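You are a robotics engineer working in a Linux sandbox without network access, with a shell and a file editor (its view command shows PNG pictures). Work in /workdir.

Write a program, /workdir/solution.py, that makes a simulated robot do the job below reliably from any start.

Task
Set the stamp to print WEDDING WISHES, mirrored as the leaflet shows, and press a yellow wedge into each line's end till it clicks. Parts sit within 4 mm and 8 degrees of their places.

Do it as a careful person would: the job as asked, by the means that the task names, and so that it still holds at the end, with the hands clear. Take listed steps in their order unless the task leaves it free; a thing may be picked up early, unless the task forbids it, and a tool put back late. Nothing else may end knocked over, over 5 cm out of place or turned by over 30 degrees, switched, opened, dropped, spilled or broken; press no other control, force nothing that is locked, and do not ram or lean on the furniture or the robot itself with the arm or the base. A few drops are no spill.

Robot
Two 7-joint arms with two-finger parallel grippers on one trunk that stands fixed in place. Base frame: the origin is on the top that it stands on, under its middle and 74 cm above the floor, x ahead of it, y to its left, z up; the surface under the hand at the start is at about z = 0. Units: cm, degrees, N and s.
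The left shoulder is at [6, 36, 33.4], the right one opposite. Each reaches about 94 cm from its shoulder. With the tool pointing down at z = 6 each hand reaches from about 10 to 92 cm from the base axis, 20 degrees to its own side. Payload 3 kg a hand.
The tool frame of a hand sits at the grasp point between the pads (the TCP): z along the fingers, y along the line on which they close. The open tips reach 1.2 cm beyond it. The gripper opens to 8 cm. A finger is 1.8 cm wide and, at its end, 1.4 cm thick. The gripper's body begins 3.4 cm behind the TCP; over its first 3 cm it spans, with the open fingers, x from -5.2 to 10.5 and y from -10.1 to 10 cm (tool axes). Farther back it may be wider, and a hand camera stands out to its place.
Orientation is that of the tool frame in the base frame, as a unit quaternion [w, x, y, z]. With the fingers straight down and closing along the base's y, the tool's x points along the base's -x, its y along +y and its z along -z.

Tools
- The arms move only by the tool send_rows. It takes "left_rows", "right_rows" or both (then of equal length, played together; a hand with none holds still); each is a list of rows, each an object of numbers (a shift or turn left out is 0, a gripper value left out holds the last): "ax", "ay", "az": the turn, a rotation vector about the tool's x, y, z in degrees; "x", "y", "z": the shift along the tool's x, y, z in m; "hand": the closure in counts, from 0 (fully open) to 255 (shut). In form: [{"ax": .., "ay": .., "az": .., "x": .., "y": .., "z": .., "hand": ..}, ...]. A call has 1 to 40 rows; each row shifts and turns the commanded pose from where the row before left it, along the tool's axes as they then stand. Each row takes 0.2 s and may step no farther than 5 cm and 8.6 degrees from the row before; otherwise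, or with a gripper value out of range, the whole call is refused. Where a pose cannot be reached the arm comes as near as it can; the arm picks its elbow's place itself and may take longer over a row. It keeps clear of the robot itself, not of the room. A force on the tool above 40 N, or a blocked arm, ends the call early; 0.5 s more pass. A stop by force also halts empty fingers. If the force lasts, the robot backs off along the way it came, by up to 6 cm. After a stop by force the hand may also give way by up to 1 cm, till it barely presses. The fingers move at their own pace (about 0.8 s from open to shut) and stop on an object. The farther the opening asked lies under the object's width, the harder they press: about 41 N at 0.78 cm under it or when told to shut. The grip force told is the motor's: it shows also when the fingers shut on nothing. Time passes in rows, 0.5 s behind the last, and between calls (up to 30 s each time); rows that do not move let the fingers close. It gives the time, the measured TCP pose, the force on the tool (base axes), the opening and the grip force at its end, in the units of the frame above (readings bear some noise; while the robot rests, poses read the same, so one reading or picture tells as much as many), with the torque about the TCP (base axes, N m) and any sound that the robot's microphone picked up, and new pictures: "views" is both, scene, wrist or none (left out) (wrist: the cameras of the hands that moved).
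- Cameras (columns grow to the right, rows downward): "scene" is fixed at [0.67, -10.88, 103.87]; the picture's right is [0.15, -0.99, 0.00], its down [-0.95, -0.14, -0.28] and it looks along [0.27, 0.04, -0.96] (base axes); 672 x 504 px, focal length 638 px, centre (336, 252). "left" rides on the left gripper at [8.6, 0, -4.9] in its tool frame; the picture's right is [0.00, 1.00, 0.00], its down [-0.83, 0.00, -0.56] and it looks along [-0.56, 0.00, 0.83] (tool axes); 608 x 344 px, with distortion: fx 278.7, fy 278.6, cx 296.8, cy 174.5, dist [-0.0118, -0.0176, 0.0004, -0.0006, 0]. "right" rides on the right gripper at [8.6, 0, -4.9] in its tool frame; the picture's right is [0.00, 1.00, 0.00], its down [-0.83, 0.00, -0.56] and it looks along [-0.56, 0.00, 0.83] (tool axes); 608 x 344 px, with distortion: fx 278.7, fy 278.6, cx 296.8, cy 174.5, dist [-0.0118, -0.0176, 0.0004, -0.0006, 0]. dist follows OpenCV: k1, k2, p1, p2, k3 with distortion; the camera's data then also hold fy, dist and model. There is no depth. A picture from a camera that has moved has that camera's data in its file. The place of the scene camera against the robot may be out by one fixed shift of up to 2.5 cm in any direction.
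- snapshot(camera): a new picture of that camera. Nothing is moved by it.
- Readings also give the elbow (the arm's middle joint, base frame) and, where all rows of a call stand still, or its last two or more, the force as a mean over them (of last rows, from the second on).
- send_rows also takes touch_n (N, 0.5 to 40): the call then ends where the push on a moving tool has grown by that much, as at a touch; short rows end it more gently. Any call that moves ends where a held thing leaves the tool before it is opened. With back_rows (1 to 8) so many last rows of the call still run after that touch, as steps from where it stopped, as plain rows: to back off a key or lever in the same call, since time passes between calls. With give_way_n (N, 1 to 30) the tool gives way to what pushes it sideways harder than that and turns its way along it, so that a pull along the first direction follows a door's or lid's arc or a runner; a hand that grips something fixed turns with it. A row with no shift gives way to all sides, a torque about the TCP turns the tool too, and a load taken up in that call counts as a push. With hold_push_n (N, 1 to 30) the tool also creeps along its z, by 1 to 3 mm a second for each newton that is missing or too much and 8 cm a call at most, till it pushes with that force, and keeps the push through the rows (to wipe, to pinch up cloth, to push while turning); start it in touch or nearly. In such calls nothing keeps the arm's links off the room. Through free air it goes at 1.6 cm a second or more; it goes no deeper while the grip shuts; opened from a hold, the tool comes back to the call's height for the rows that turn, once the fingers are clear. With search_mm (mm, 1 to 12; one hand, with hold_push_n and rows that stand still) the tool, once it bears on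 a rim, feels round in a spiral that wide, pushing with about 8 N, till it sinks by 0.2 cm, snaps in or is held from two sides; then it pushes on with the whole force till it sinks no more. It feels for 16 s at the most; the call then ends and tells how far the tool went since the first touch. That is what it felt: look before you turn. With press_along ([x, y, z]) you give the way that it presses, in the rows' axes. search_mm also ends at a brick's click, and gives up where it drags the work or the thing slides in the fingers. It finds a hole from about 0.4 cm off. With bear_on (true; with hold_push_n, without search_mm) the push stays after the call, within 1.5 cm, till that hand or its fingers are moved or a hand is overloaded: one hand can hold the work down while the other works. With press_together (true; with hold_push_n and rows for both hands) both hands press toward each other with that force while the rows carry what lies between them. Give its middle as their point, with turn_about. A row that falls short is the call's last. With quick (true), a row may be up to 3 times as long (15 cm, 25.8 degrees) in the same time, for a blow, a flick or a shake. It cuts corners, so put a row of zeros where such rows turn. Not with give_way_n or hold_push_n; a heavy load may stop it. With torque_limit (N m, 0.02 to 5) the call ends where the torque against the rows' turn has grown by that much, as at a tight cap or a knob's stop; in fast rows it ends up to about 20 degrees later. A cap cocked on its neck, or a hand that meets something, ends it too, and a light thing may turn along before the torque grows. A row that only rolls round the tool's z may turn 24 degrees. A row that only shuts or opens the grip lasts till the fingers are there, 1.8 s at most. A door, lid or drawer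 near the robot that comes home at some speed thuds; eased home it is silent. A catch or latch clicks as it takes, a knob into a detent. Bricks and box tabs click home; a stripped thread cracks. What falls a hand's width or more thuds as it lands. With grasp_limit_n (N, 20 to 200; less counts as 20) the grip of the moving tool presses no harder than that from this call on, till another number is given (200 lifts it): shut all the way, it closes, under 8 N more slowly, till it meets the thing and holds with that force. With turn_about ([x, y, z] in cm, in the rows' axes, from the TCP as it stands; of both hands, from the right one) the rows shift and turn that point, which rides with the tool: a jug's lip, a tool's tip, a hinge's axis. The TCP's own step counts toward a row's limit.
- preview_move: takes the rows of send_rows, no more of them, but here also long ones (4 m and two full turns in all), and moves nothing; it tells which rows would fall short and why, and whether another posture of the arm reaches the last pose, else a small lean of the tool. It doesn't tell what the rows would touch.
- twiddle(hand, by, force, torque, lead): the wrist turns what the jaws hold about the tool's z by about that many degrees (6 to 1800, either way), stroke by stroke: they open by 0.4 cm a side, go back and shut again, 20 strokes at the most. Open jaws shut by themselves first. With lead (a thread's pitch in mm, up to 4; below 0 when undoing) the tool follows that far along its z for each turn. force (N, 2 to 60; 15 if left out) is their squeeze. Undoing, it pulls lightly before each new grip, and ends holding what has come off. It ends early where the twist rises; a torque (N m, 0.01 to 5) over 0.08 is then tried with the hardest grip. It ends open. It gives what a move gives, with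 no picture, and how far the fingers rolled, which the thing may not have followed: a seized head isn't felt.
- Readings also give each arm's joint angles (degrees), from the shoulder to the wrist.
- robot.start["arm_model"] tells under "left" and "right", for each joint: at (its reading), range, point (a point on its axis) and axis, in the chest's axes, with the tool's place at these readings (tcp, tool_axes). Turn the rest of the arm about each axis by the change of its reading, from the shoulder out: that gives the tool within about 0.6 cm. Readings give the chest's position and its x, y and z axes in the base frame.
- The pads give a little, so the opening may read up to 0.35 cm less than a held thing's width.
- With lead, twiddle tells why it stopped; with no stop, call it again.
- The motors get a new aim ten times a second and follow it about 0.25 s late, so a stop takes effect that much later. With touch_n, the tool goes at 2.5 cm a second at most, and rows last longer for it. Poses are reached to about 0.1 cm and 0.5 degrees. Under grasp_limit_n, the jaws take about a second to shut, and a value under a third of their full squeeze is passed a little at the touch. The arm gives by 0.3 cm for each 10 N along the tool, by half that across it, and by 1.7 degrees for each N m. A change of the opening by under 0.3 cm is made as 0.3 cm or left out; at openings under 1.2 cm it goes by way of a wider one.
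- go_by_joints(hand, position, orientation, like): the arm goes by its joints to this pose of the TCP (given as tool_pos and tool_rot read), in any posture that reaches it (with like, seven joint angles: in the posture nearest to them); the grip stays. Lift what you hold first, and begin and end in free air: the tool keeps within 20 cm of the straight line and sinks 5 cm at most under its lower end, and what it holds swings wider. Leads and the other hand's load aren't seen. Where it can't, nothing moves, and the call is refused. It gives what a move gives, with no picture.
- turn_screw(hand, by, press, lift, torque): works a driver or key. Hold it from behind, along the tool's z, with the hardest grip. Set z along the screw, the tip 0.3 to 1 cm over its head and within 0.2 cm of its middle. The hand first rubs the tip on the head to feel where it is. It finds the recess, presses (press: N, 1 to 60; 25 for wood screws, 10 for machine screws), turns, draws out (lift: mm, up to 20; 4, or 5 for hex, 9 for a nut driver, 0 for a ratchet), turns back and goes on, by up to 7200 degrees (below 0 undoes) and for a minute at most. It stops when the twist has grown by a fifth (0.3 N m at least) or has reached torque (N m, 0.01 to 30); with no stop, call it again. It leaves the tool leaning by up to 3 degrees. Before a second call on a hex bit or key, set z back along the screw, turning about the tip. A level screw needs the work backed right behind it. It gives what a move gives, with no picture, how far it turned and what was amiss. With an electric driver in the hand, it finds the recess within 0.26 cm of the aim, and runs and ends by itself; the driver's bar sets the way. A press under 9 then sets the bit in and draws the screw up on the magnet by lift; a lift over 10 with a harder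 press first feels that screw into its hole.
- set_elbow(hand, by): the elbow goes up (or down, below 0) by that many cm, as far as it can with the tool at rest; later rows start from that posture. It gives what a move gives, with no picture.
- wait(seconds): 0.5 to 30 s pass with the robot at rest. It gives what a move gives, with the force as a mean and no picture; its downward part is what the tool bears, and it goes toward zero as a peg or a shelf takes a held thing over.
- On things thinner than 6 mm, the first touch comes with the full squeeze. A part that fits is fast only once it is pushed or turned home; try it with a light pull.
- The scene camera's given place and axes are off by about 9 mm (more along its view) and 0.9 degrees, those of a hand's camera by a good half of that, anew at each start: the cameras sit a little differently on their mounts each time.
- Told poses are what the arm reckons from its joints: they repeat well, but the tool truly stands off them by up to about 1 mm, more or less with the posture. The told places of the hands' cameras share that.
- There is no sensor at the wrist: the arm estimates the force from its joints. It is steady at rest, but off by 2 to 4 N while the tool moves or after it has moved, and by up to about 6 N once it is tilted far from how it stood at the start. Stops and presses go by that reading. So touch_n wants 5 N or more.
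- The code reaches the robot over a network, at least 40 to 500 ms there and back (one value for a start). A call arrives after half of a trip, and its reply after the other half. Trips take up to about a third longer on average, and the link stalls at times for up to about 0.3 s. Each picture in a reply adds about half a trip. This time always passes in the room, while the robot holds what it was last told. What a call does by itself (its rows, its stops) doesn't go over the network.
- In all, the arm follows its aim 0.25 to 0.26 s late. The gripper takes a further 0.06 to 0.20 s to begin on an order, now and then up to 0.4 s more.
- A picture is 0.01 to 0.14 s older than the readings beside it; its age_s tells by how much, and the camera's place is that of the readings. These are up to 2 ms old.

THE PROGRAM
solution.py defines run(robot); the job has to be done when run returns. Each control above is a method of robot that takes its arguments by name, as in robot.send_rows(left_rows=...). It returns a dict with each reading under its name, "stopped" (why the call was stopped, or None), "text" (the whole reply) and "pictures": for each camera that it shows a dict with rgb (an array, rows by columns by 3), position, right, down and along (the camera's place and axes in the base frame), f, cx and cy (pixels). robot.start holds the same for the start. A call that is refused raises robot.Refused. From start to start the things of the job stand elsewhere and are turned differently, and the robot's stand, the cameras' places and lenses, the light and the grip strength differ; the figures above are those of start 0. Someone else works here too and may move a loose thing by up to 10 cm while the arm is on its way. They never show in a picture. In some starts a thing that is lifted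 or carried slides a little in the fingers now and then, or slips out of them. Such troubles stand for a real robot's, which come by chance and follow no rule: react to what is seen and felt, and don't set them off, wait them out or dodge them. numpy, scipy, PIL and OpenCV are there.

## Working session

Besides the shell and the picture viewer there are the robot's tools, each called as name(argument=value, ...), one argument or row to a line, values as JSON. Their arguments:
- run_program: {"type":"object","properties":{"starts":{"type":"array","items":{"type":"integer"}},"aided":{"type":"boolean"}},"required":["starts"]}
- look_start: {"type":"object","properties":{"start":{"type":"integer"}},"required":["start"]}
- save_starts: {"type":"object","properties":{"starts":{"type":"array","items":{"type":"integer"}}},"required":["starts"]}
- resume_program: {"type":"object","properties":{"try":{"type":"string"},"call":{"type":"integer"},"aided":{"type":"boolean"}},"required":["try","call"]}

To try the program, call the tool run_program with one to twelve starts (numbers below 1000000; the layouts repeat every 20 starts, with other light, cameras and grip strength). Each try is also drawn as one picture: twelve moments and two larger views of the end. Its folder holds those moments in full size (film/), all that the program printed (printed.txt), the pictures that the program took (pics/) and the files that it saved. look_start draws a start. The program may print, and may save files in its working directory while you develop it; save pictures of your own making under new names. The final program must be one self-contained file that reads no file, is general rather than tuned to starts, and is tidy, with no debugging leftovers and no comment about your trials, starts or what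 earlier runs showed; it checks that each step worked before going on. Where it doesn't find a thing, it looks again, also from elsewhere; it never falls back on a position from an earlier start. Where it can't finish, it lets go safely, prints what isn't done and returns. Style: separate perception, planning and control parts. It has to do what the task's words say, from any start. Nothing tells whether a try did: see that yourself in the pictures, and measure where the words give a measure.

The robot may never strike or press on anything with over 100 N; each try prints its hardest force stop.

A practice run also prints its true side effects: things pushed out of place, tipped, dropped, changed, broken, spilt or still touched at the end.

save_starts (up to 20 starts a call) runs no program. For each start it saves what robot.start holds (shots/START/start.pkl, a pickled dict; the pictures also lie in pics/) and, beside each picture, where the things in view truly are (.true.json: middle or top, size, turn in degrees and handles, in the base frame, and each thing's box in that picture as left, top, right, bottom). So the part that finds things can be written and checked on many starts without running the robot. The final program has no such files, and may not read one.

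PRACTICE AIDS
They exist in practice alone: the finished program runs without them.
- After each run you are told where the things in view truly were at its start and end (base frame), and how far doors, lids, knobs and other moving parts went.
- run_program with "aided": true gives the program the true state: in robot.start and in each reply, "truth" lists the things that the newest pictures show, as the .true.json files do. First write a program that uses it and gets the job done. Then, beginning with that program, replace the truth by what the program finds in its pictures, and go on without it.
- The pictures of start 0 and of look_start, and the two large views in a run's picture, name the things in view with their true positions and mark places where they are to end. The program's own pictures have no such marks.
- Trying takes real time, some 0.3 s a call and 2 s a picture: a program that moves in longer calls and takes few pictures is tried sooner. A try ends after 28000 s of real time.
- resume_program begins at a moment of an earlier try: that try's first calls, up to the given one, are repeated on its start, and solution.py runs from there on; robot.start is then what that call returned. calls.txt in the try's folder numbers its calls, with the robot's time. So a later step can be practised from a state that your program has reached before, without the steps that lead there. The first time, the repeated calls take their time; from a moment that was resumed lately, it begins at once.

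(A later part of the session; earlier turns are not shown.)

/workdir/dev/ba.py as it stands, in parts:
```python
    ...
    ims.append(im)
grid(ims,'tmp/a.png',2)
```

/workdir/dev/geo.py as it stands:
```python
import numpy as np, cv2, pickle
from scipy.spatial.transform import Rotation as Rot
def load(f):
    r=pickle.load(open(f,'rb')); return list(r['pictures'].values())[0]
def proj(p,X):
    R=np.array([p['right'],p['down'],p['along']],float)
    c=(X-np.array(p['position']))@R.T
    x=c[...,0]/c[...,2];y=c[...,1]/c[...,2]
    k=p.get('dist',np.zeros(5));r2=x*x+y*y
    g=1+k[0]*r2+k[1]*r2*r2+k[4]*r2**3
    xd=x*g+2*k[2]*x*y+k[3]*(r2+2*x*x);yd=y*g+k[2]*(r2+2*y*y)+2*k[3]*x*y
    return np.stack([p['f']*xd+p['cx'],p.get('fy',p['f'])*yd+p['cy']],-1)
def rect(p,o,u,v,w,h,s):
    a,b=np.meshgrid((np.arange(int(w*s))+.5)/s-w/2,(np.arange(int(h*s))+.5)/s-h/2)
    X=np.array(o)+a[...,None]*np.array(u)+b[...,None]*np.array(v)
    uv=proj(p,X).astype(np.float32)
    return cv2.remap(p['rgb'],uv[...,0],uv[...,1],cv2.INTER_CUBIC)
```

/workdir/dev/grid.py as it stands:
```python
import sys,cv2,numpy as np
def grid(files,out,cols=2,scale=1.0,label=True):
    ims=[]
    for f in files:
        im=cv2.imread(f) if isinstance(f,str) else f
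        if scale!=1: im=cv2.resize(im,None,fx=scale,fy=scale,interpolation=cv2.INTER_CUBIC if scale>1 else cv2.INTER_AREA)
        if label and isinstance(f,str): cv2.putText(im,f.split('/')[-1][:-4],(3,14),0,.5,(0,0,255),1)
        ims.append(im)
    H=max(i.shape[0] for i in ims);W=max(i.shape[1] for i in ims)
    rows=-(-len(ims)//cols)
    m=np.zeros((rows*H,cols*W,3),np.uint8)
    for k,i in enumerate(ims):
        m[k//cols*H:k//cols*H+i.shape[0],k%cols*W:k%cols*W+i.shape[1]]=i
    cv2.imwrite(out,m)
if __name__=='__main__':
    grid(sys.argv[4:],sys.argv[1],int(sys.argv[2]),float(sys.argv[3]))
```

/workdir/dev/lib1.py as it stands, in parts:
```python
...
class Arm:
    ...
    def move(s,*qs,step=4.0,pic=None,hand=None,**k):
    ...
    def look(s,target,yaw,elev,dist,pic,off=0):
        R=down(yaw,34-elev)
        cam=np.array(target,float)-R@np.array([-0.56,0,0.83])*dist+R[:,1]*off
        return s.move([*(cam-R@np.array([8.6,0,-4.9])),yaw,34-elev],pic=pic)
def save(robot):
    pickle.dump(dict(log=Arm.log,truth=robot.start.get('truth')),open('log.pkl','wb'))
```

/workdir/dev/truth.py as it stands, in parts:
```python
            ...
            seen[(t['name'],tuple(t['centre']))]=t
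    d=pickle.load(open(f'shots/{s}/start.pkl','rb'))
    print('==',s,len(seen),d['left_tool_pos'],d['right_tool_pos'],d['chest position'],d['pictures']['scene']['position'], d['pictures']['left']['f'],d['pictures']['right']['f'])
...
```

```bash
cd /workdir; cat > dev/t2.py <<'E'
import sys; sys.path.insert(0,'dev')
from geo import *
from grid import grid
ims=[]
for s in (0,2,8,13,18,7):
    p=pickle.load(open(f'shots/{s}/start.pkl','rb'))['pictures']['scene']
    im=p['rgb'][...,::-1].copy()
    for (x,y),c in (((0,0),(0,0,255)),((5,0),(0,255,255)),((10,0),(255,0,255))):
        for z in range(0,70,10):
            u=proj(p,np.array([x,y,z],float))
            if abs(u).max()<2000:
                cv2.circle(im,(int(u[0]),int(u[1])),3,c,-1);cv2.putText(im,str(z),(int(u[0])+4,int(u[1])),0,.35,c)
    ims.append(im[250:,:500])
grid(ims,'tmp/a.png',2,1.4)
E
python3 dev/t2.py
```

```text
(no output)
```

View /workdir/tmp/a.png

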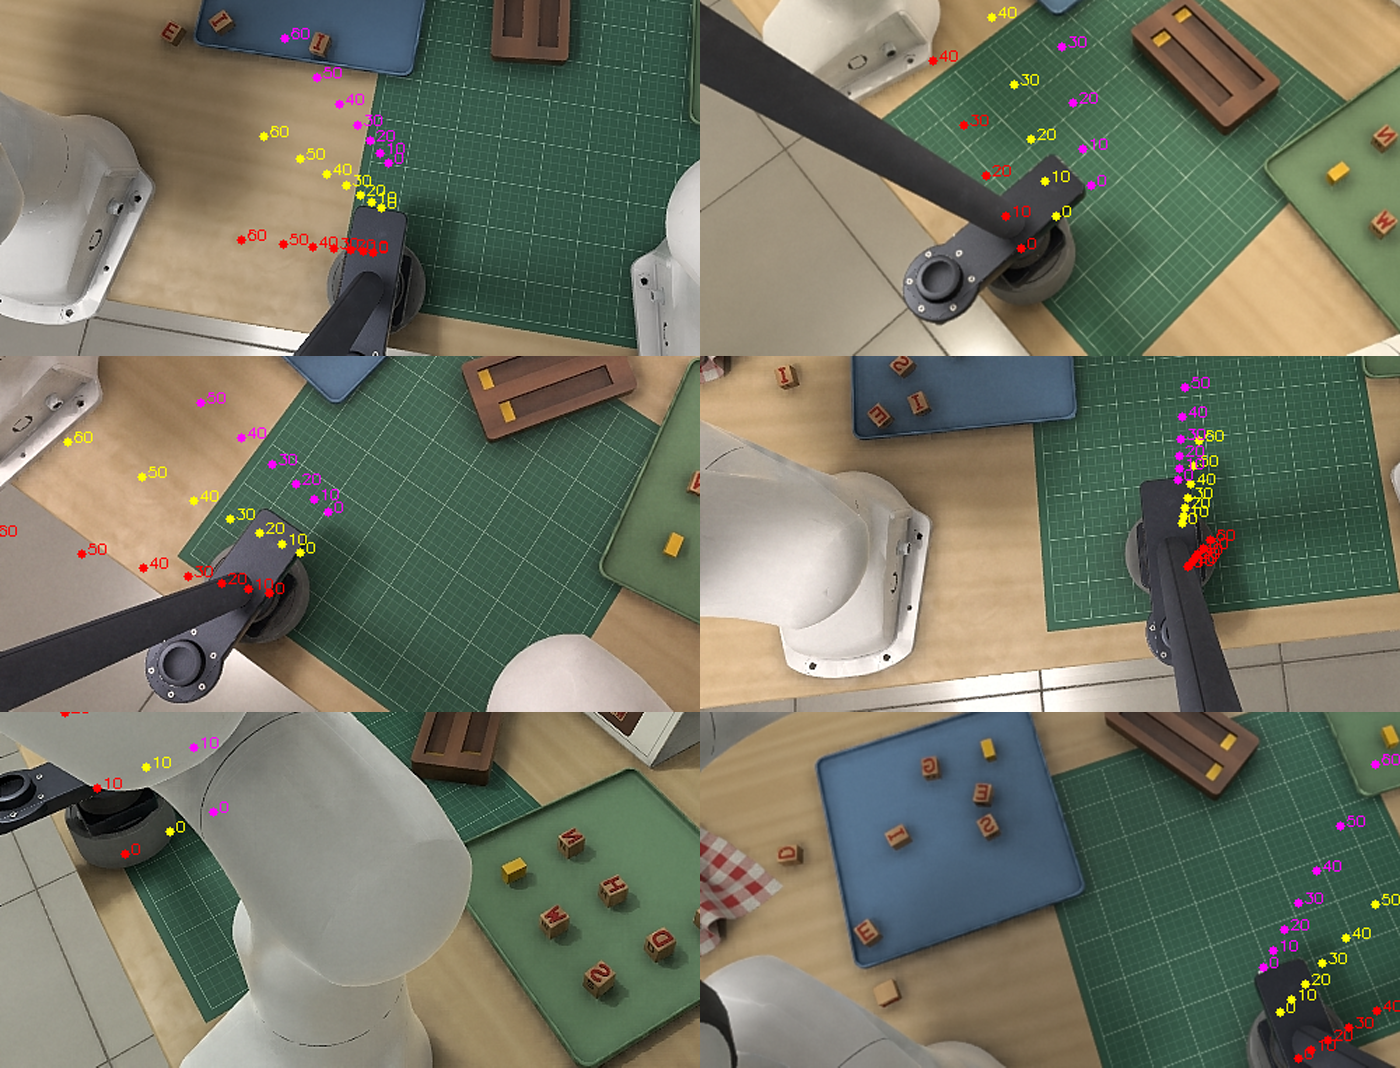

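```bash
cd /workdir; cat dev/lib1.py > solution.py; cat >> solution.py <<'E'
def run(robot):
    L,Rr=Arm(robot,'left'),Arm(robot,'right')
    T=robot.start['truth']
    H=[t for t in T if t['name']=='type holder'][0]
    c=np.array(H['centre']);c[2]=2.7
    for a,sg in((L,1),(Rr,-1)):
        a.move([*a.p[:2],36,0,0],[40,45*sg,36,0,0])
    for a,sg in((Rr,-1),(L,1)):
        for x,y in((41,43),(27,43),(27,20),(40,20)):
            a.look([x,y*sg,0],0,0,30,'survey')
        az=np.degrees(np.arctan2(c[1]-36*sg,c[0]-6))
        for yaw,el,d in((0,0,24),(70,30,19),(0,34,15),(-70,30,19),(-140,25,19)):
            a.look(c,az+yaw*sg,el,d,'calib')
        a.move([36,10*sg,25,0,20])
        for t in T:
            if t['centre'][1]*sg>0 and t['name']!='type holder' and np.hypot(t['centre'][0]-6,t['centre'][1]-36*sg)>22 and t['centre'][0]<44:
                a.look([*t['centre'][:2],2.6],0,0,14,'close')
        a.move([*a.q[:2],20,*a.q[3:]],[40,45*sg,36,0,0])
    a=L
    w=[t for t in T if t['name']=='locking wedge' and t['centre'][1]>0][0]
    a.move([38,15,14,-90,0],hand=140)
    a.move([*w['centre'][:2],8,-90,0],pic='pre');a.move([*w['centre'][:2],2.75,-90,0],pic='pre')
    a.move(a.q,hand=255,grasp_limit_n=40,pic='held')
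    a.move([*w['centre'][:2],5,-90,0],[36,5,8,-90,0],pic='held')
    u=np.array([np.cos(np.radians(33.4)),np.sin(np.radians(33.4)),0]);v=np.array([-u[1],u[0],0])
    g=np.array([29.11,-7.13,0])+2.055*v-6.3*u+0.02*v
    a.move([*g[:2],8,33.4,0],pic='held');a.move([*g[:2],5.5,33.4,0],pic='held')
    for z in (5.0,4.8,4.6,4.4,4.3,4.2,4.1,4.0,3.9,3.8,3.7,3.6,3.5,3.4,3.3):
        r=a.move([*g[:2],z,33.4,0])
        if 'click' in r['text']: print(r['text'])
        if r['left_wrist_force'][2]>30: break
    a.move(a.q,pic='held')
    a.move([*g[:2],4.2,33.4,0]);a.move(a.q,hand=165);a.move([*g[:2],8,33.4,0],pic='after')
    save(robot)
E
```

```text
(no output)
```

run_program(
  starts=[4],
  aided=true,
)

```text
start 4: the program ran to its end; ended at 121 s after 64 calls; force stops 0; side effects: none; picture: runs/008_start4/film.png
truly, at the start (base frame, cm): type holder middle [29.1, -7.0, 1.4], turned 34.0 degrees; letter w block middle [29.0, -39.5, 1.5], turned -86.0 degrees; letter e block middle [32.0, 11.1, 1.5], turned -112.0 degrees; letter d block middle [36.0, -46.5, 1.5], turned -90.0 degrees; letter d block middle [37.9, 21.8, 1.5], turned 152.0 degrees; letter i block middle [28.6, 28.5, 1.5], turned -173.0 degrees; letter n block middle [36.0, -32.5, 1.5], turned -86.0 degrees; letter g block middle [43.0, 18.5, 1.5], turned -97.0 degrees; letter w block middle [51.3, -41.2, 1.1], turned -170.0 degrees; letter i block middle [29.2, 36.8, 1.1], turned 55.0 degrees; letter s block middle [29.0, -46.5, 1.5], turned -81.0 degrees; letter h block middle [36.0, -39.5, 1.5], turned -93.0 degrees; letter e block middle [27.1, 14.8, 1.5], turned 169.0 degrees; letter s block middle [36.7, 33.6, 1.1], turned 36.0 degrees; locking wedge middle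 [43.0, 11.5, 1.3], turned -90.0 degrees; locking wedge middle [29.0, -32.5, 1.3], turned -90.0 degrees
truly, at the end (base frame, cm): type holder middle [29.2, -7.0, 1.4], turned 33.0 degrees; letter w block middle [29.0, -39.5, 1.5], turned -86.0 degrees; letter e block middle [32.0, 11.1, 1.5], turned -112.0 degrees; letter d block middle [36.0, -46.5, 1.5], turned -90.0 degrees; letter d block middle [37.9, 21.8, 1.5], turned 152.0 degrees; letter i block middle [28.6, 28.5, 1.5], turned -173.0 degrees; letter n block middle [36.0, -32.5, 1.5], turned -86.0 degrees; letter g block middle [43.0, 18.5, 1.5], turned -97.0 degrees; letter w block middle [51.3, -41.2, 1.1], turned -170.0 degrees; letter s block middle [29.0, -46.5, 1.5], turned -81.0 degrees; letter h block middle [36.0, -39.5, 1.5], turned -93.0 degrees; letter e block middle [27.1, 14.8, 1.5], turned 169.0 degrees; letter s block middle [36.7, 33.6, 1.1], turned 36.0 degrees; locking wedge middle [22.7, -8.8, 2.7], turned 33.0 degrees; locking wedge middle [29.0, -32.5, 1.3], turned -90.0 degrees; blue letter tray middle [36.0, 18.5, 0.6], turned -90.0 degrees
[0. 0. 0.] None t 109.1 F [0.0, 1.9, 6.2] j [99.7, 26.1, -25.1, 138.3, 32.1, 20.7, 79.7] open 2.11 []
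left -> [22.71 -8.87  4.2  33.4   0.  ] err [ 0.   -0.    0.12] [0. 0. 0.] None t 109.8 F [0.5, 1.2, 5.0] j [99.7, 26.1, -25.1, 138.3, 32.1, 20.7, 79.8] open 2.11 []
left -> [22.71 -8.87  4.1  33.4   0.  ] err [ 0.   -0.03  0.21] [0. 0. 0.] None t 110.6 F [0.3, 1.8, 7.6] j [99.7, 26.2, -25.1, 138.3, 32.1, 20.7, 79.7] open 2.11 []
left -> [22.71 -8.87  4.   33.4   0.  ] err [ 0.   -0.03  0.31] [0.1 0.1 0. ] None t 111.4 F [0.3, 0.9, 9.7] j [99.6, 26.1, -25.0, 138.4, 32.3, 20.5, 79.6] open 2.11 []
left -> [22.71 -8.87  3.9  33.4   0.  ] err [ 0.   -0.03  0.4 ] [0.1 0.1 0. ] None t 112.1 F [0.2, 1.4, 11.9] j [99.6, 26.2, -25.0, 138.4, 32.3, 20.5, 79.6] open 2.11 []
left -> [22.71 -8.87  3.8  33.4   0.  ] err [ 0.   -0.04  0.49] [0.1 0.1 0. ] None t 112.9 F [-0.3, 2.6, 15.2] j [99.5, 26.2, -25.0, 138.3, 32.3, 20.5, 79.6] open 2.11 []
left -> [22.71 -8.87  3.7  33.4   0.  ] err [-0.07 -0.01  0.48] [0.1 0.  0. ] None t 113.7 F [-1.5, 3.8, 16.3] j [99.5, 26.3, -24.9, 138.3, 32.3, 20.4, 79.6] open 2.11 [('heard', 'snap')]
left -> [22.71 -8.87  3.6  33.4   0.  ] err [-0.06 -0.02  0.58] [0. 0. 0.] None t 114.4 F [-1.7, 6.3, 19.4] j [99.6, 26.3, -24.9, 138.3, 32.2, 20.5, 79.7] open 2.11 []
left -> [22.71 -8.87  3.5  33.4   0.  ] err [-0.06 -0.02  0.68] [0.1 0.  0. ] None t 115.2 F [-1.5, 4.5, 21.2] j [99.5, 26.3, -24.8, 138.3, 32.4, 20.4, 79.6] open 2.11 []
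left -> [22.71 -8.87  3.4  33.4   0.  ] err [-0.06 -0.03  0.78] [0.1 0.  0. ] None t 115.9 F [-1.8, 5.5, 24.1] j [99.5, 26.3, -24.8, 138.3, 32.4, 20.4, 79.6] open 2.11 []
left -> [22.71 -8.87  3.3  33.4   0.  ] err [-0.06 -0.04  0.87] [0.2 0.1 0. ] None t 116.7 F [-2.3, 6.3, 26.7] j [99.4, 26.3, -24.7, 138.3, 32.5, 20.3, 79.5] open 2.11 []
left -> [22.71 -8.87  3.3  33.4   0.  ] err [-0.05 -0.05  0.87] [0.2 0.1 0. ] None t 117.7 F [-2.1, 6.1, 26.5] j [99.4, 26.3, -24.7, 138.3, 32.5, 20.3, 79.5] open 2.11 []
left -> [22.71 -8.87  4.2  33.4   0.  ] err [-0.06  0.01 -0.02] [0.1 0.1 0. ] None t 118.5 F [0.7, -0.4, 2.5] j [99.4, 26.2, -24.7, 138.4, 32.3, 20.3, 79.6] open 2.11 []
left -> [22.71 -8.87  4.2  33.4   0.  ] err [-0.06 -0.   -0.03] [-0.3 -0.1  0.2] None t 119.9 F [0.2, 0.9, 2.5] j [99.6, 26.4, -25.1, 138.1, 31.8, 21.0, 80.0] open 2.81 []
left -> [22.71 -8.87  8.   33.4   0.  ] err [-0.02  0.06 -0.04] [-0.3 -0.1  0.2] None t 120.9 F [-0.3, 1.6, 0.2] j [104.0, 20.3, -30.8, 140.0, 25.1, 24.8, 84.9] open 2.81 []
```

```bash
cd /workdir; cat runs/008_start4/printed.txt | cut -c1-220 | sed 's/  */ /g' | tail -27 | head -14; cat > dev/t3.py <<'E'
import sys; sys.path.insert(0,'dev')
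from geo import *
from grid import grid
D=pickle.load(open(sys.argv[1]+'/log.pkl','rb'))
ims=[cv2.resize(r['pictures'][h]['rgb'][150:,160:440,::-1],None,fx=2.4,fy=2.4,interpolation=cv2.INTER_CUBIC) for k,h,r in D['log'] if k in('pre','held','after')]
grid(ims,'tmp/a.png',2)
ims=[cv2.resize(r['pictures'][h]['rgb'][132:218,254:340,::-1],None,fx=4,fy=4,interpolation=cv2.INTER_CUBIC) for k,h,r in D['log'] if k in('close',)]
grid(ims,'tmp/b.png',4)
E
python3 dev/t3.py runs/008_start4
```

```text
left -> [40. 45. 36. 0. 0.] err [ 0. -0.05 0.02] [ 0.1 -0.1 0.2] None t 91.8 F [0.6, -1.0, 1.2] j [9.2, -39.5, -20.9, 148.7, -13.9, 69.4, -2.5] open 8.0 []
left -> [ 38. 15. 14. -90. 0.] err [-0.06 -0.02 -0.03] [0.2 0.1 0.3] None t 94.8 F [-0.2, 0.3, 0.9] j [51.1, -5.5, -18.6, 159.3, -4.0, 26.1, -54.2] open 3.63 []
left -> [ 43. 11.5 8. -90. 0. ] err [-0.01 0.01 0.02] [ 0.1 -0.1 0.2] None t 96.1 F [-0.7, 1.1, 1.9] j [50.3, 13.7, -14.8, 147.6, 10.8, 19.6, -64.5] open 3.63 []
left -> [ 43. 11.5 2.75 -90. 0. ] err [0.03 0.05 0.04] [ 0.1 -0.1 0. ] None t 97.3 F [0.0, 0.3, 1.2] j [47.6, 23.2, -10.4, 145.2, 19.7, 12.7, -71.3] open 3.63 []
left -> [ 43. 11.5 2.75 -90. 0. ] err [0.03 0.03 0.03] [ 0.1 -0.1 0. ] None t 98.5 F [0.0, 0.5, 1.2] j [47.7, 23.2, -10.4, 145.2, 19.7, 12.7, -71.2] open 2.11 []
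left -> [ 36. 5. 8. -90. 0.] err [-0.05 0.01 0.01] [0.1 0.2 0. ] None t 100.1 F [0.0, 0.6, 2.0] j [63.1, 12.3, -15.2, 149.8, 9.9, 18.8, -51.1] open 2.11 []
left -> [22.71 -8.87 8. 33.4 0. ] err [0. 0.04 0.01] [-0.1 -0. 0.2] None t 104.3 F [1.2, 0.3, 1.1] j [104.6, 20.3, -31.4, 140.1, 25.9, 24.6, 84.2] open 2.11 []
left -> [22.71 -8.87 5.5 33.4 0. ] err [-0.03 0.06 0.02] [0. 0. 0.2] None t 105.3 F [0.3, 0.8, 1.9] j [101.3, 24.2, -27.2, 139.1, 30.3, 21.8, 81.1] open 2.11 []
left -> [22.71 -8.87 5. 33.4 0. ] err [0.01 0.08 0.01] [0. 0. 0.] None t 106.1 F [0.3, 1.1, 2.0] j [100.6, 25.0, -26.3, 138.9, 31.1, 21.3, 80.5] open 2.11 []
left -> [22.71 -8.87 4.8 33.4 0. ] err [-0.04 0.1 0. ] [0. 0. 0.] None t 106.8 F [0.2, 1.2, 2.6] j [100.4, 25.3, -26.0, 138.8, 31.4, 21.1, 80.3] open 2.11 []
left -> [22.71 -8.87 4.6 33.4 0. ] err [-0.02 0.01 0.04] [0. 0. 0.] None t 107.6 F [0.3, 1.3, 2.7] j [100.2, 25.6, -25.7, 138.5, 31.6, 21.0, 80.1] open 2.11 []
left -> [22.71 -8.87 4.4 33.4 0. ] err [-0.03 -0. -0.06] [0. 0. 0.] None t 108.3 F [0.6, 1.2, 2.3] j [99.8, 26.0, -25.3, 138.4, 32.0, 20.7, 79.8] open 2.11 []
left -> [22.71 -8.87 4.3 33.4 0. ] err [-0.01 -0. 0.01] [0. 0. 0.] None t 109.1 F [0.0, 1.9, 6.2] j [99.7, 26.1, -25.1, 138.3, 32.1, 20.7, 79.7] open 2.11 []
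left -> [22.71 -8.87 4.2 33.4 0. ] err [ 0. -0. 0.12] [0. 0. 0.] None t 109.8 F [0.5, 1.2, 5.0] j [99.7, 26.1, -25.1, 138.3, 32.1, 20.7, 79.8] open 2.11 []
```

View /workdir/tmp/a.png

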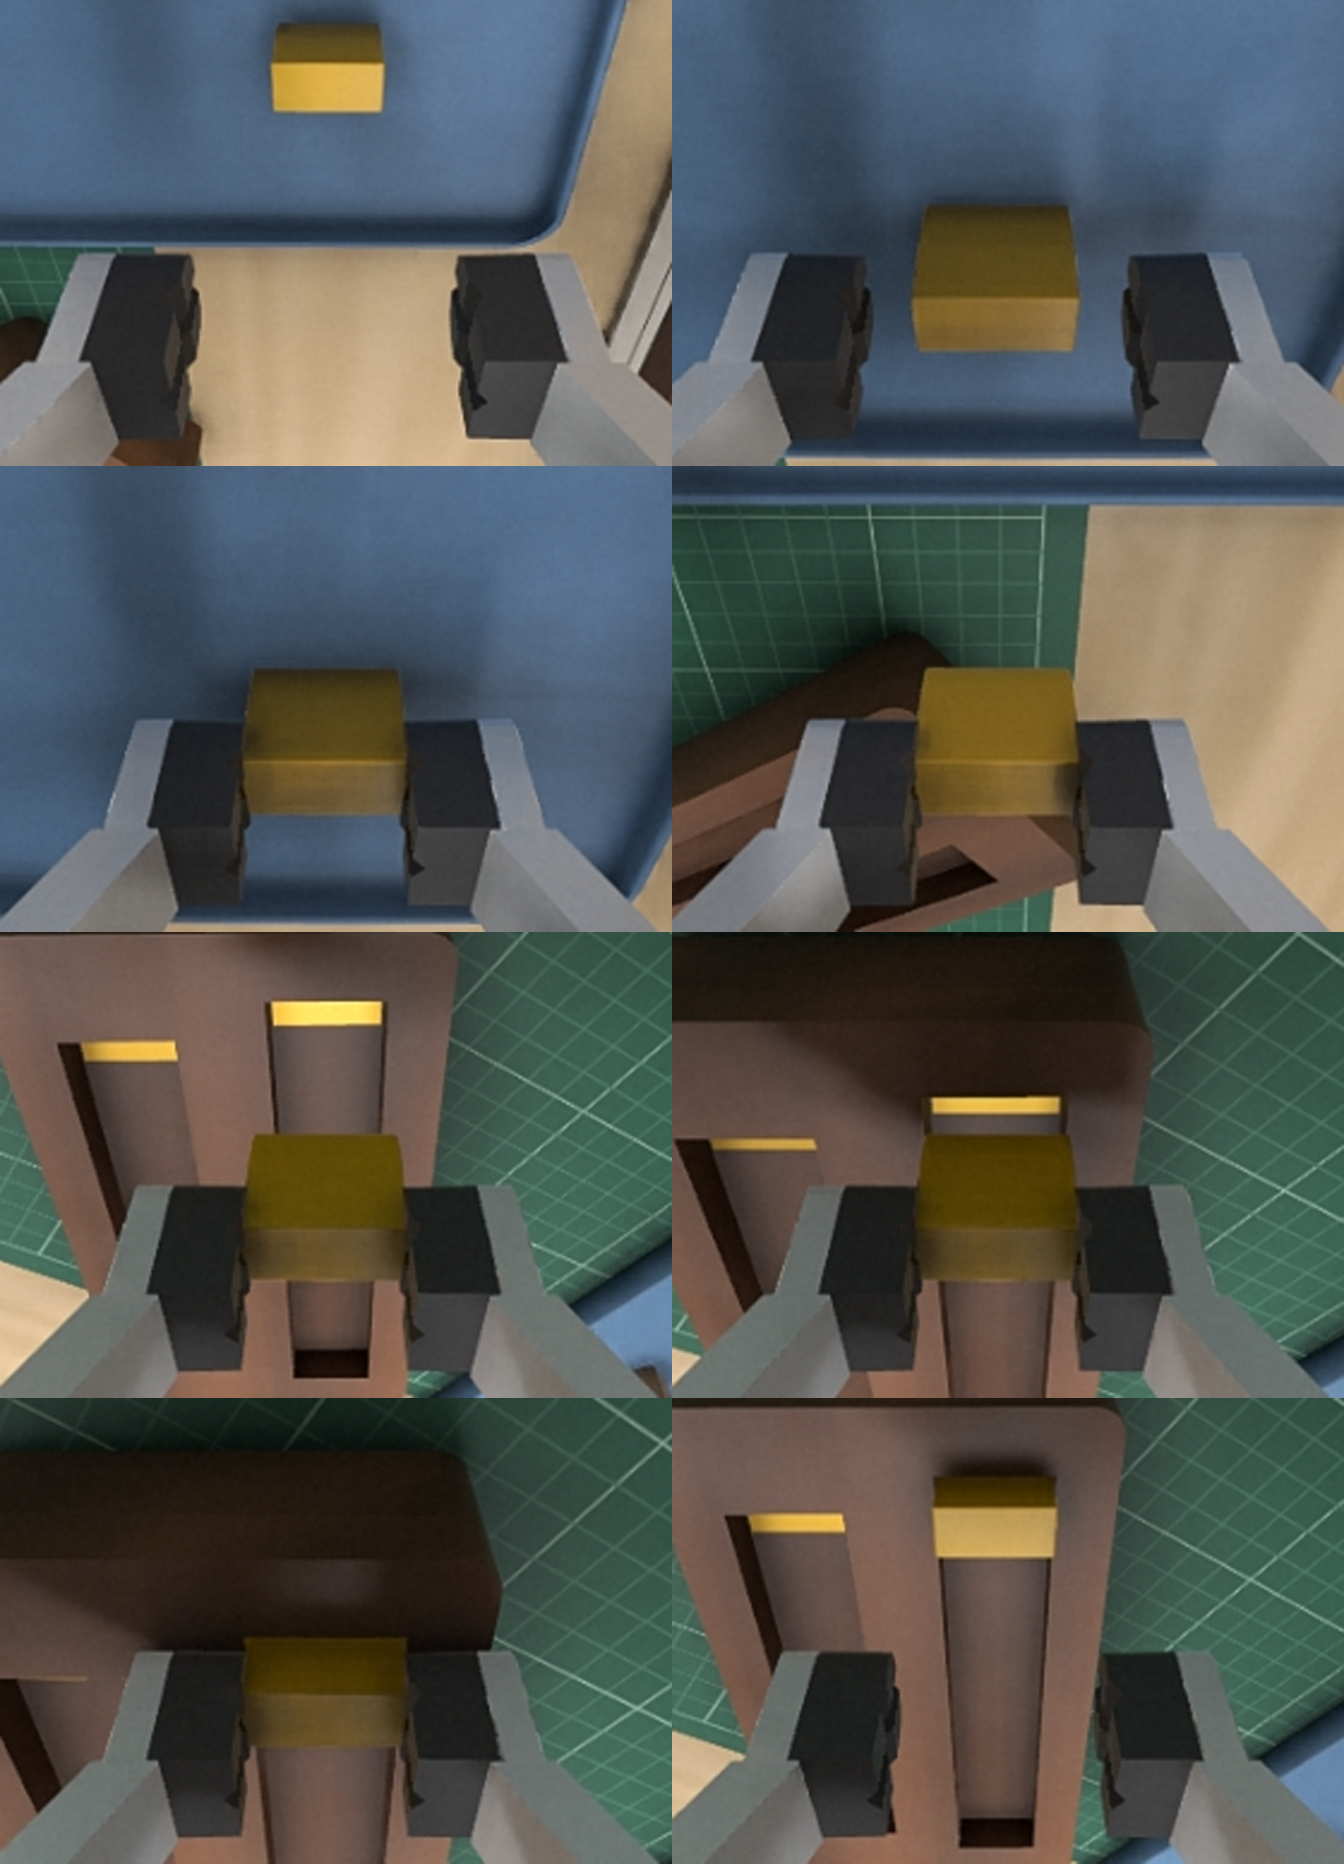

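View /workdir/tmp/b.png

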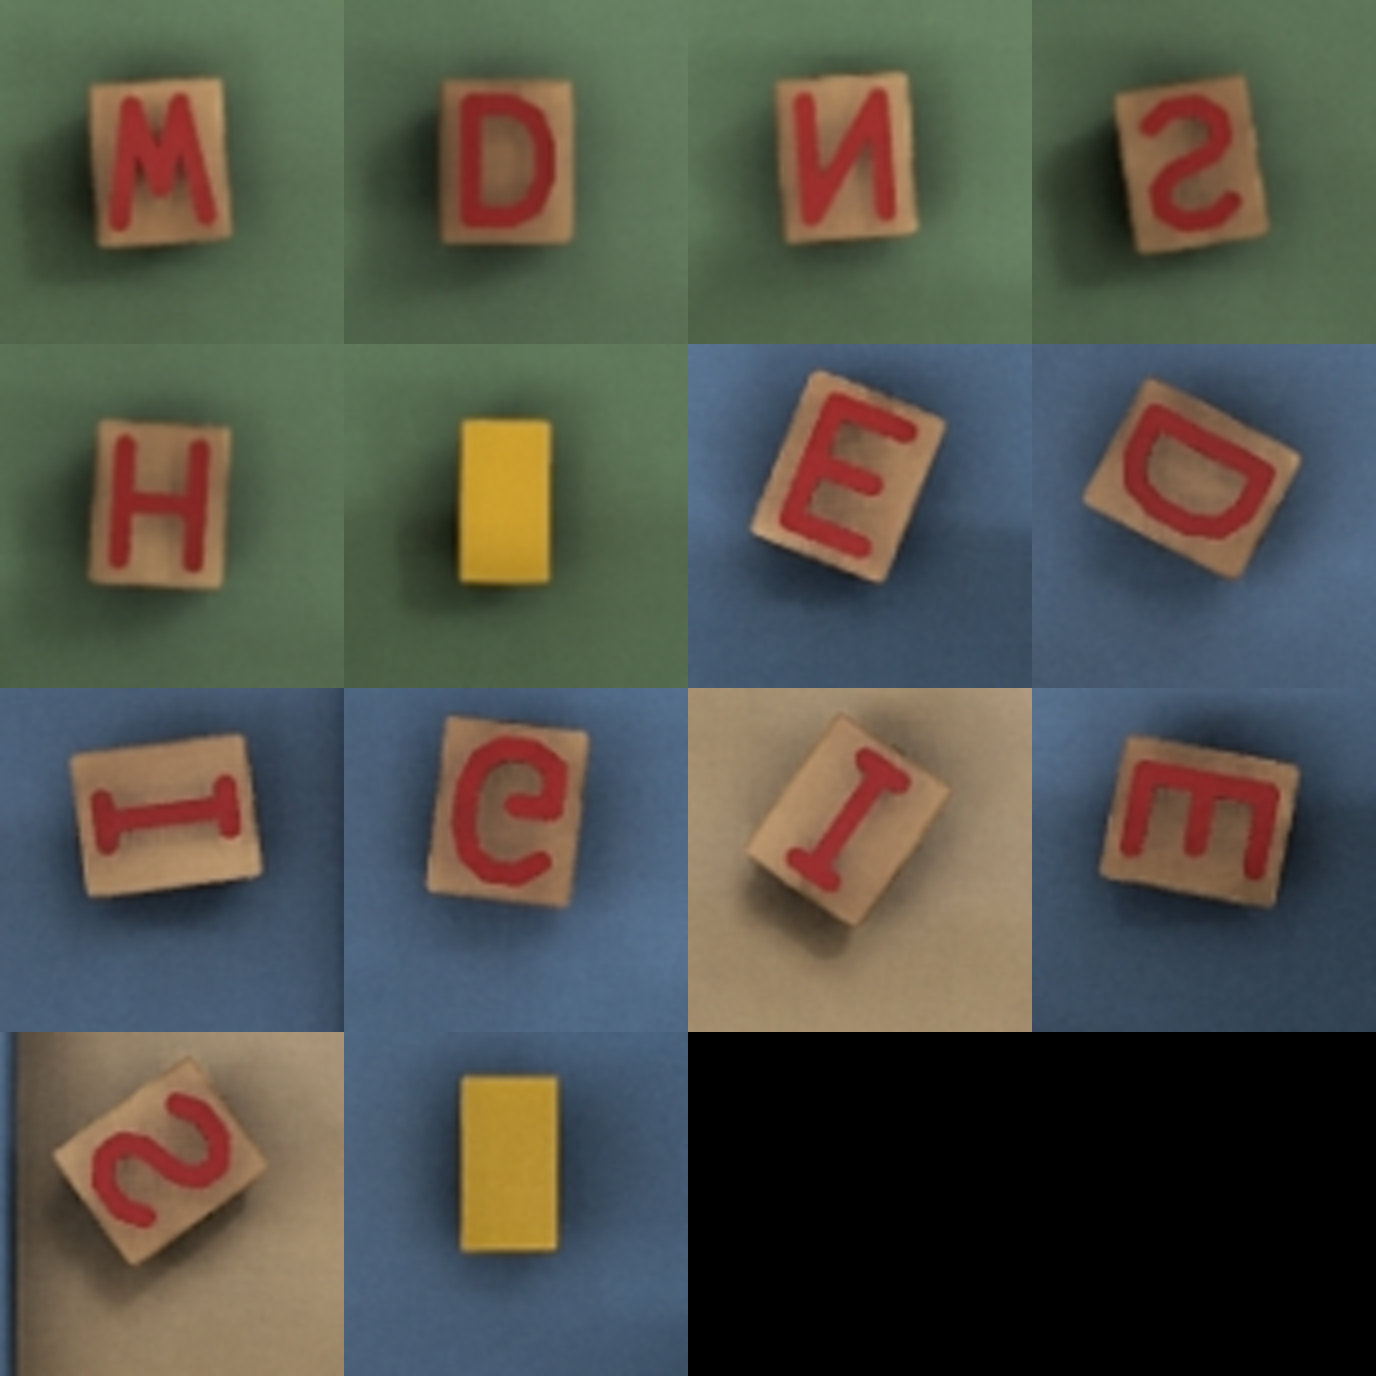

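```bash
cd /workdir; cat dev/lib1.py > solution.py; cat >> solution.py <<'E'
def run(robot):
    L,Rr=Arm(robot,'left'),Arm(robot,'right')
    T=robot.start['truth']
    H=[t for t in T if t['name']=='type holder'][0]
    c=np.array(H['centre']);c[2]=2.7
    for a,sg in((L,1),(Rr,-1)):
        a.move([*a.p[:2],36,0,0],[40,45*sg,36,0,0])
    for a,sg in((Rr,-1),(L,1)):
        for x,y in((41,43),(27,43),(27,20),(40,20)):
            a.look([x,y*sg,0],0,0,30,'survey')
        az=np.degrees(np.arctan2(c[1]-36*sg,c[0]-6))
        for yaw,el,d in((0,0,24),(70,30,19),(0,34,15),(-70,30,19),(-140,25,19)):
            a.look(c,az+yaw*sg,el,d,'calib')
        a.move([36,10*sg,25,0,20])
        n=0
        for t in T:
            if t['centre'][1]*sg>0 and t['name']!='type holder' and np.hypot(t['centre'][0]-6,t['centre'][1]-36*sg)>22 and t['centre'][0]<43.5 and n<3:
                a.look([*t['centre'][:2],2.6],0,10,14,'close');n+=1
        a.move([*a.q[:2],20,*a.q[3:]],[40,45*sg,36,0,0])
    save(robot)
E
```

```text
(no output)
```

run_program(
  starts=[5,7,13,15,17,19,22,26,28,34,38,43],
  aided=true,
)

```text
start 5: the program ran to its end; ended at 89 s after 30 calls; force stops 0; side effects: none; picture: runs/009_start5/film.png
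truly, at the start (base frame, cm): type holder middle [38.5, 1.7, 1.4], turned 37.0 degrees; letter w block middle [29.0, -24.5, 1.5], turned -86.0 degrees; letter e block middle [28.4, 49.3, 1.1], turned -104.0 degrees; letter d block middle [36.0, -31.5, 1.5], turned -90.0 degrees; letter d block middle [27.3, 34.8, 1.5], turned 15.0 degrees; letter i block middle [24.7, 38.7, 1.5], turned 175.0 degrees; letter n block middle [36.0, -17.5, 1.5], turned -86.0 degrees; letter g block middle [43.0, 33.5, 1.5], turned -97.0 degrees; letter w block middle [40.9, -41.6, 1.1], turned 33.0 degrees; letter i block middle [28.2, 44.5, 1.5], turned -143.0 degrees; letter s block middle [29.0, -31.5, 1.5], turned -81.0 degrees; letter h block middle [36.0, -24.5, 1.5], turned -93.0 degrees; letter e block middle [31.0, 29.9, 1.5], turned -40.0 degrees; letter s block middle [27.1, 27.0, 1.5], turned 1.0 degrees; locking wedge middle [43.0, 26.5, 1.3], turned -90.0 degrees; locking wedge middle [29.0, -17.5, 1.3], turned -90.0 degrees
truly, at the end (base frame, cm): type holder middle [38.5, 1.7, 1.4], turned 37.0 degrees; letter w block middle [29.0, -24.5, 1.5], turned -86.0 degrees; letter e block middle [28.4, 49.3, 1.1], turned -104.0 degrees; letter d block middle [36.0, -31.5, 1.5], turned -90.0 degrees; letter d block middle [27.3, 34.8, 1.5], turned 15.0 degrees; letter i block middle [24.7, 38.7, 1.5], turned 175.0 degrees; letter n block middle [36.0, -17.5, 1.5], turned -86.0 degrees; letter g block middle [43.0, 33.5, 1.5], turned -97.0 degrees; letter w block middle [40.9, -41.6, 1.1], turned 33.0 degrees; letter i block middle [28.2, 44.5, 1.5], turned -143.0 degrees; letter s block middle [29.0, -31.5, 1.5], turned -81.0 degrees; letter h block middle [36.0,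 -24.5, 1.5], turned -93.0 degrees; letter e block middle [31.0, 29.9, 1.5], turned -40.0 degrees; letter s block middle [27.1, 27.0, 1.5], turned 1.0 degrees; locking wedge middle [43.0, 26.5, 1.3], turned -90.0 degrees; locking wedge middle [29.0, -17.5, 1.3], turned -90.0 degrees
8.5 F [-0.4, 0.8, -0.4] j [38.6, -52.4, -43.6, 146.6, -33.5, 79.0, 15.7] open 7.99 []
left -> [45.39 43.   21.17  0.   34.  ] err [-0.01 -0.02 -0.06] [0.1 0.2 0.1] None t 50.5 F [-2.0, -2.9, 0.1] j [27.5, 6.2, -35.8, 129.4, -1.5, 79.4, -8.7] open 7.99 []
left -> [31.39 43.   21.17  0.   34.  ] err [-0.02  0.   -0.07] [0.1 0.1 0. ] None t 52.5 F [-1.0, -3.7, -1.1] j [25.1, -21.4, -37.0, 154.7, -16.3, 78.2, 2.4] open 7.99 []
left -> [31.39 20.   21.17  0.   34.  ] err [-0.03  0.04 -0.04] [0.1 0.1 0.1] None t 54.9 F [-1.7, -1.9, 1.0] j [44.8, -13.7, -20.8, 151.0, 9.8, 73.2, 20.3] open 7.99 []
left -> [44.39 20.   21.17  0.   34.  ] err [ 0.02  0.   -0.01] [0.1 0.1 0. ] None t 56.9 F [-1.1, -2.5, 0.1] j [41.1, 7.1, -23.4, 127.4, 12.6, 79.4, 10.9] open 7.99 []
left -> [ 41.52  -1.48  17.86 -46.54  34.  ] err [-0.04 -0.01 -0.02] [0.  0.2 0. ] None t 59.5 F [-0.9, -1.5, 1.3] j [55.5, 26.3, -10.0, 104.0, 3.7, 84.4, -2.9] open 7.99 []
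left -> [37.33  1.19 13.69 23.46  4.  ] err [-0.03  0.03 -0.02] [-0.1  0.2  0. ] None t 62.9 F [-1.0, -1.6, 0.6] j [62.3, 7.5, -14.4, 142.6, 11.1, 32.0, 61.9] open 7.99 []
left -> [ 38.64   1.55  10.25 -46.54   0.  ] err [-0.03 -0.   -0.04] [0.  0.1 0. ] None t 66.1 F [0.1, -1.3, -0.6] j [56.3, 13.1, -9.0, 142.3, 4.9, 25.0, -3.6] open 7.99 []
left -> [  39.07    2.84   13.69 -116.54    4.  ] err [-0.07  0.03 -0.02] [ 0.   0.3 -0.2] None t 69.3 F [-0.3, -1.0, 0.5] j [47.8, 7.3, -2.0, 142.7, -7.2, 31.7, -64.5] open 7.99 []
left -> [  38.81    1.66   13.76 -186.54    9.  ] err [ 0.01  0.03 -0.02] [ 0.1 -0.2 -0.1] None t 72.4 F [-1.4, -2.2, 0.5] j [41.8, 6.5, 4.1, 146.4, -16.8, 21.1, -125.2] open 7.99 []
left -> [36. 10. 25.  0. 20.] err [-0.06  0.05  0.03] [-0.1  0.1 -0.2] None t 78.5 F [-0.9, -2.2, -0.2] j [42.5, -10.4, -6.4, 141.2, 11.6, 66.0, 30.2] open 7.99 []
left -> [31.83 49.3   8.43  0.   24.  ] err [-0.08 -0.03  0.14] [-0.2  0.1 -0.2] None t 81.8 F [-1.2, -2.3, 0.5] j [10.2, 1.2, -33.6, 160.7, -13.5, 41.3, -11.4] open 7.99 []
left -> [46.43 33.5   8.43  0.   24.  ] err [-0.04 -0.04  0.05] [ 0.   0.  -0.1] None t 84.3 F [-1.1, -1.7, -0.1] j [24.1, 16.4, -20.2, 138.1, 9.1, 50.9, -3.7] open 7.99 []
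left -> [31.63 44.5   8.43  0.   24.  ] err [-0.05  0.03  0.13] [ 0.  -0.1 -0.1] None t 86.5 F [-1.6, -1.6, -0.6] j [15.2, -1.2, -31.5, 163.6, -10.7, 41.1, -6.4] open 7.99 []
left -> [40. 45. 36.  0.  0.] err [ 0.   -0.01  0.09] [ 0.   0.2 -0.2] None t 89.2 F [-0.1, -1.8, 0.0] j [13.7, -40.4, -24.6, 148.2, -16.7, 70.5, 0.4] open 7.99 []

start 7: the program ran to its end; ended at 79 s after 30 calls; force stops 0; side effects: none; picture: runs/009_start7/film.png
truly, at the start (base frame, cm): type holder middle [37.7, -0.9, 1.4], turned 33.0 degrees; letter w block middle [28.5, -31.1, 1.5], turned -88.0 degrees; letter e block middle [37.7, 23.5, 1.5], turned -115.0 degrees; letter d block middle [35.3, -38.3, 1.5], turned -92.0 degrees; letter d block middle [38.2, 46.1, 1.1], turned 169.0 degrees; letter i block middle [19.6, 38.8, 0.9], turned 7.0 degrees; letter n block middle [35.7, -24.3, 1.5], turned -88.0 degrees; letter g block middle [43.0, 28.5, 1.5], turned -97.0 degrees; letter w block middle [51.2, -32.1, 1.1], turned 142.0 degrees; letter i block middle [36.0, 33.9, 1.5], turned -167.0 degrees; letter s block middle [28.3, -38.1, 1.5], turned -83.0 degrees; letter h block middle [35.5, -31.3, 1.5], turned -95.0 degrees; letter e block middle [26.4, 39.3, 1.5], turned 111.0 degrees; letter s block middle [33.7, 23.9, 1.5], turned 103.0 degrees; locking wedge middle [43.0, 21.5, 1.3], turned -90.0 degrees; locking wedge middle [28.7, -24.1, 1.3], turned -92.0 degrees
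truly, at the end (base frame, cm): type holder middle [37.7, -0.9, 1.4], turned 33.0 degrees; letter w block middle [24.9, -36.4, 1.5], turned -84.0 degrees; letter e block middle [37.7, 23.5, 1.5], turned -115.0 degrees; letter d block middle [35.3, -38.3, 1.5], turned -92.0 degrees; letter d block middle [38.2, 46.1, 1.1], turned 169.0 degrees; letter i block middle [19.6, 38.8, 0.9], turned 7.0 degrees; letter n block middle [35.7, -24.3, 1.5], turned -88.0 degrees; letter g block middle [43.0, 28.5, 1.5], turned -97.0 degrees; letter w block middle [51.2, -32.1, 1.1], turned 142.0 degrees; letter i block middle [36.0, 33.9, 1.5], turned -167.0 degrees; letter s block middle [28.3, -38.1, 1.5], turned -83.0 degrees; letter h block middle [35.5, -31.3, 1.5], turned -95.0 degrees; letter e block middle [26.4, 39.3, 1.5], turned 111.0 degrees; letter s block middle [33.7, 23.9, 1.5], turned 103.0 degrees; locking wedge middle [43.0, 21.5, 1.3], turned -90.0 degrees; locking wedge middle [28.7, -24.1, 1.3], turned -92.0 degrees
0.  -0.1] None t 41.9 F [3.5, 1.5, 0.5] j [-13.4, -36.9, -1.1, 149.1, -0.8, 67.7, -14.1] open 8.0 []
left -> [45.39 43.   21.17  0.   34.  ] err [ 0.04  0.01 -0.02] [0.1 0.2 0.1] None t 43.9 F [-0.3, 1.7, 0.2] j [52.2, 10.3, -61.2, 129.4, 2.7, 79.4, -12.7] open 8.0 []
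left -> [31.39 43.   21.17  0.   34.  ] err [-0.05 -0.01 -0.05] [-0.  -0.2  0.1] None t 45.6 F [1.6, 1.9, 0.1] j [42.9, -29.5, -55.0, 154.2, -24.4, 81.7, 10.9] open 8.0 []
left -> [31.39 20.   21.17  0.   34.  ] err [-0.04  0.01 -0.09] [-0.1 -0.2  0.1] None t 47.8 F [0.7, 2.4, 1.4] j [66.9, -17.6, -43.1, 151.3, 3.5, 72.1, 26.4] open 8.0 []
left -> [44.39 20.   21.17  0.   34.  ] err [ 0.    0.01 -0.06] [-0.  -0.1  0.1] None t 49.5 F [-0.3, 1.9, -0.5] j [64.4, 9.4, -47.1, 127.4, 15.7, 80.0, 8.0] open 8.0 []
left -> [ 40.56  -4.23  17.86 -49.33  34.  ] err [-0.04  0.05 -0.04] [ 0.  0. -0.] None t 51.9 F [-0.3, 1.2, 0.5] j [75.6, 31.7, -30.4, 100.3, 12.7, 86.8, -9.7] open 8.0 []
left -> [36.51 -1.35 13.69 20.67  4.  ] err [-0.09  0.09 -0.07] [ 0.3  0.  -0.2] None t 55.0 F [0.4, 1.3, 0.7] j [92.6, 12.2, -41.0, 139.7, 21.7, 33.8, 54.6] open 8.0 []
left -> [ 37.83  -1.05  10.25 -49.33   0.  ] err [-0.05  0.04 -0.09] [-0.1  0.   0.1] None t 58.0 F [0.7, -0.2, 0.9] j [79.9, 16.8, -28.3, 139.4, 17.4, 26.8, -12.5] open 8.0 []
left -> [  38.33    0.21   13.69 -119.33    4.  ] err [ 0.    0.09 -0.07] [ 0.   0.  -0.1] None t 61.0 F [-0.1, -0.5, -0.9] j [70.0, 9.8, -21.0, 140.1, -0.6, 32.2, -69.6] open 8.0 []
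left -> [  38.01   -0.95   13.76 -189.33    9.  ] err [-0.04  0.04 -0.05] [-0.1  0.1 -0. ] None t 63.9 F [-0.3, 0.0, 0.9] j [65.0, 8.5, -15.4, 144.3, -10.4, 20.8, -129.8] open 8.0 []
left -> [36. 10. 25.  0. 20.] err [ 0.    0.03 -0.01] [0.1 0.  0. ] None t 69.9 F [0.4, 1.6, 0.2] j [64.2, -11.8, -27.8, 141.5, 7.4, 65.0, 33.7] open 8.0 []
left -> [41.13 23.5   8.43  0.   24.  ] err [-0.08  0.06  0.  ] [-0.1  0.  -0. ] None t 72.0 F [-0.1, 1.7, -0.3] j [56.2, 14.5, -37.2, 144.5, 21.1, 49.3, 0.6] open 8.0 []
left -> [41.63 46.1   8.43  0.   24.  ] err [-0.04  0.12 -0.07] [-0.   0.   0.1] None t 74.2 F [-0.1, 1.2, 0.3] j [38.6, 17.9, -49.6, 145.1, 11.5, 47.5, -22.1] open 8.0 []
left -> [46.43 28.5   8.43  0.   24.  ] err [-0.07  0.04 -0.08] [-0.2  0.  -0. ] None t 76.1 F [-0.6, 1.8, -1.0] j [48.5, 20.7, -37.7, 136.5, 20.6, 53.1, -6.4] open 8.0 []
left -> [40. 45. 36.  0.  0.] err [-0.04  0.13 -0.04] [0.  0.2 0.1] None t 78.8 F [-0.3, 0.6, -0.4] j [31.1, -47.7, -38.4, 147.4, -28.4, 75.4, 10.7] open 8.0 []

start 13: the program crashed; ended at 6 s after 4 calls; force stops 0; side effects: none; picture: runs/009_start13/film.png
truly, at the start (base frame, cm): type holder middle [32.5, -13.5, 1.4], turned -61.0 degrees; letter w block middle [23.1, -38.4, 1.5], turned -89.0 degrees; letter e block middle [19.0, 31.7, 1.5], turned -51.0 degrees; letter d block middle [29.7, -45.8, 1.5], turned -93.0 degrees; letter d block middle [26.7, 22.6, 1.5], turned -163.0 degrees; letter i block middle [24.8, 42.6, 1.1], turned 104.0 degrees; letter n block middle [30.5, -31.8, 1.5], turned -89.0 degrees; letter g block middle [36.6, 22.1, 1.5], turned -97.0 degrees; letter w block middle [38.8, -41.8, 1.5], turned -64.0 degrees; letter i block middle [20.0, 27.2, 1.5], turned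 109.0 degrees; letter s block middle [22.7, -45.4, 1.5], turned -84.0 degrees; letter h block middle [30.1, -38.8, 1.5], turned -96.0 degrees; letter e block middle [33.9, 42.7, 1.1], turned 112.0 degrees; letter s block middle [24.8, 28.9, 1.5], turned -139.0 degrees; locking wedge middle [36.6, 15.1, 1.3], turned -90.0 degrees; locking wedge middle [23.6, -31.4, 1.3], turned -93.0 degrees
truly, at the end (base frame, cm): type holder middle [32.5, -13.5, 1.4], turned -61.0 degrees; letter w block middle [23.1, -38.4, 1.5], turned -89.0 degrees; letter e block middle [19.0, 31.7, 1.5], turned -51.0 degrees; letter d block middle [29.7, -45.8, 1.5], turned -93.0 degrees; letter d block middle [26.7, 22.6, 1.5], turned -163.0 degrees; letter i block middle [24.8, 42.6, 1.1], turned 104.0 degrees; letter n block middle [30.5, -31.8, 1.5], turned -89.0 degrees; letter g block middle [36.6, 22.1, 1.5], turned -97.0 degrees; letter w block middle [38.8, -41.8, 1.5], turned -64.0 degrees; letter i block middle [20.0, 27.2, 1.5], turned 109.0 degrees; letter s block middle [22.7, -45.4, 1.5], turned -84.0 degrees; letter h block middle [30.1, -38.8, 1.5], turned -96.0 degrees; letter e block middle [33.9, 42.7, 1.1], turned 112.0 degrees; letter s block middle [24.8, 28.9, 1.5], turned -139.0 degrees; locking wedge middle [36.6, 15.1, 1.3], turned -90.0 degrees; locking wedge middle [23.6, -31.4, 1.3], turned -93.0 degrees
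left -> [40. 45. 36.  0.  0.] err [-0.04  0.01 -0.02] [0.1 0.  0. ] None t 3.2 F [-1.1, -0.4, -3.6] j [11.6, -40.0, -23.0, 148.6, -15.4, 69.8, -0.9] open 8.0 []
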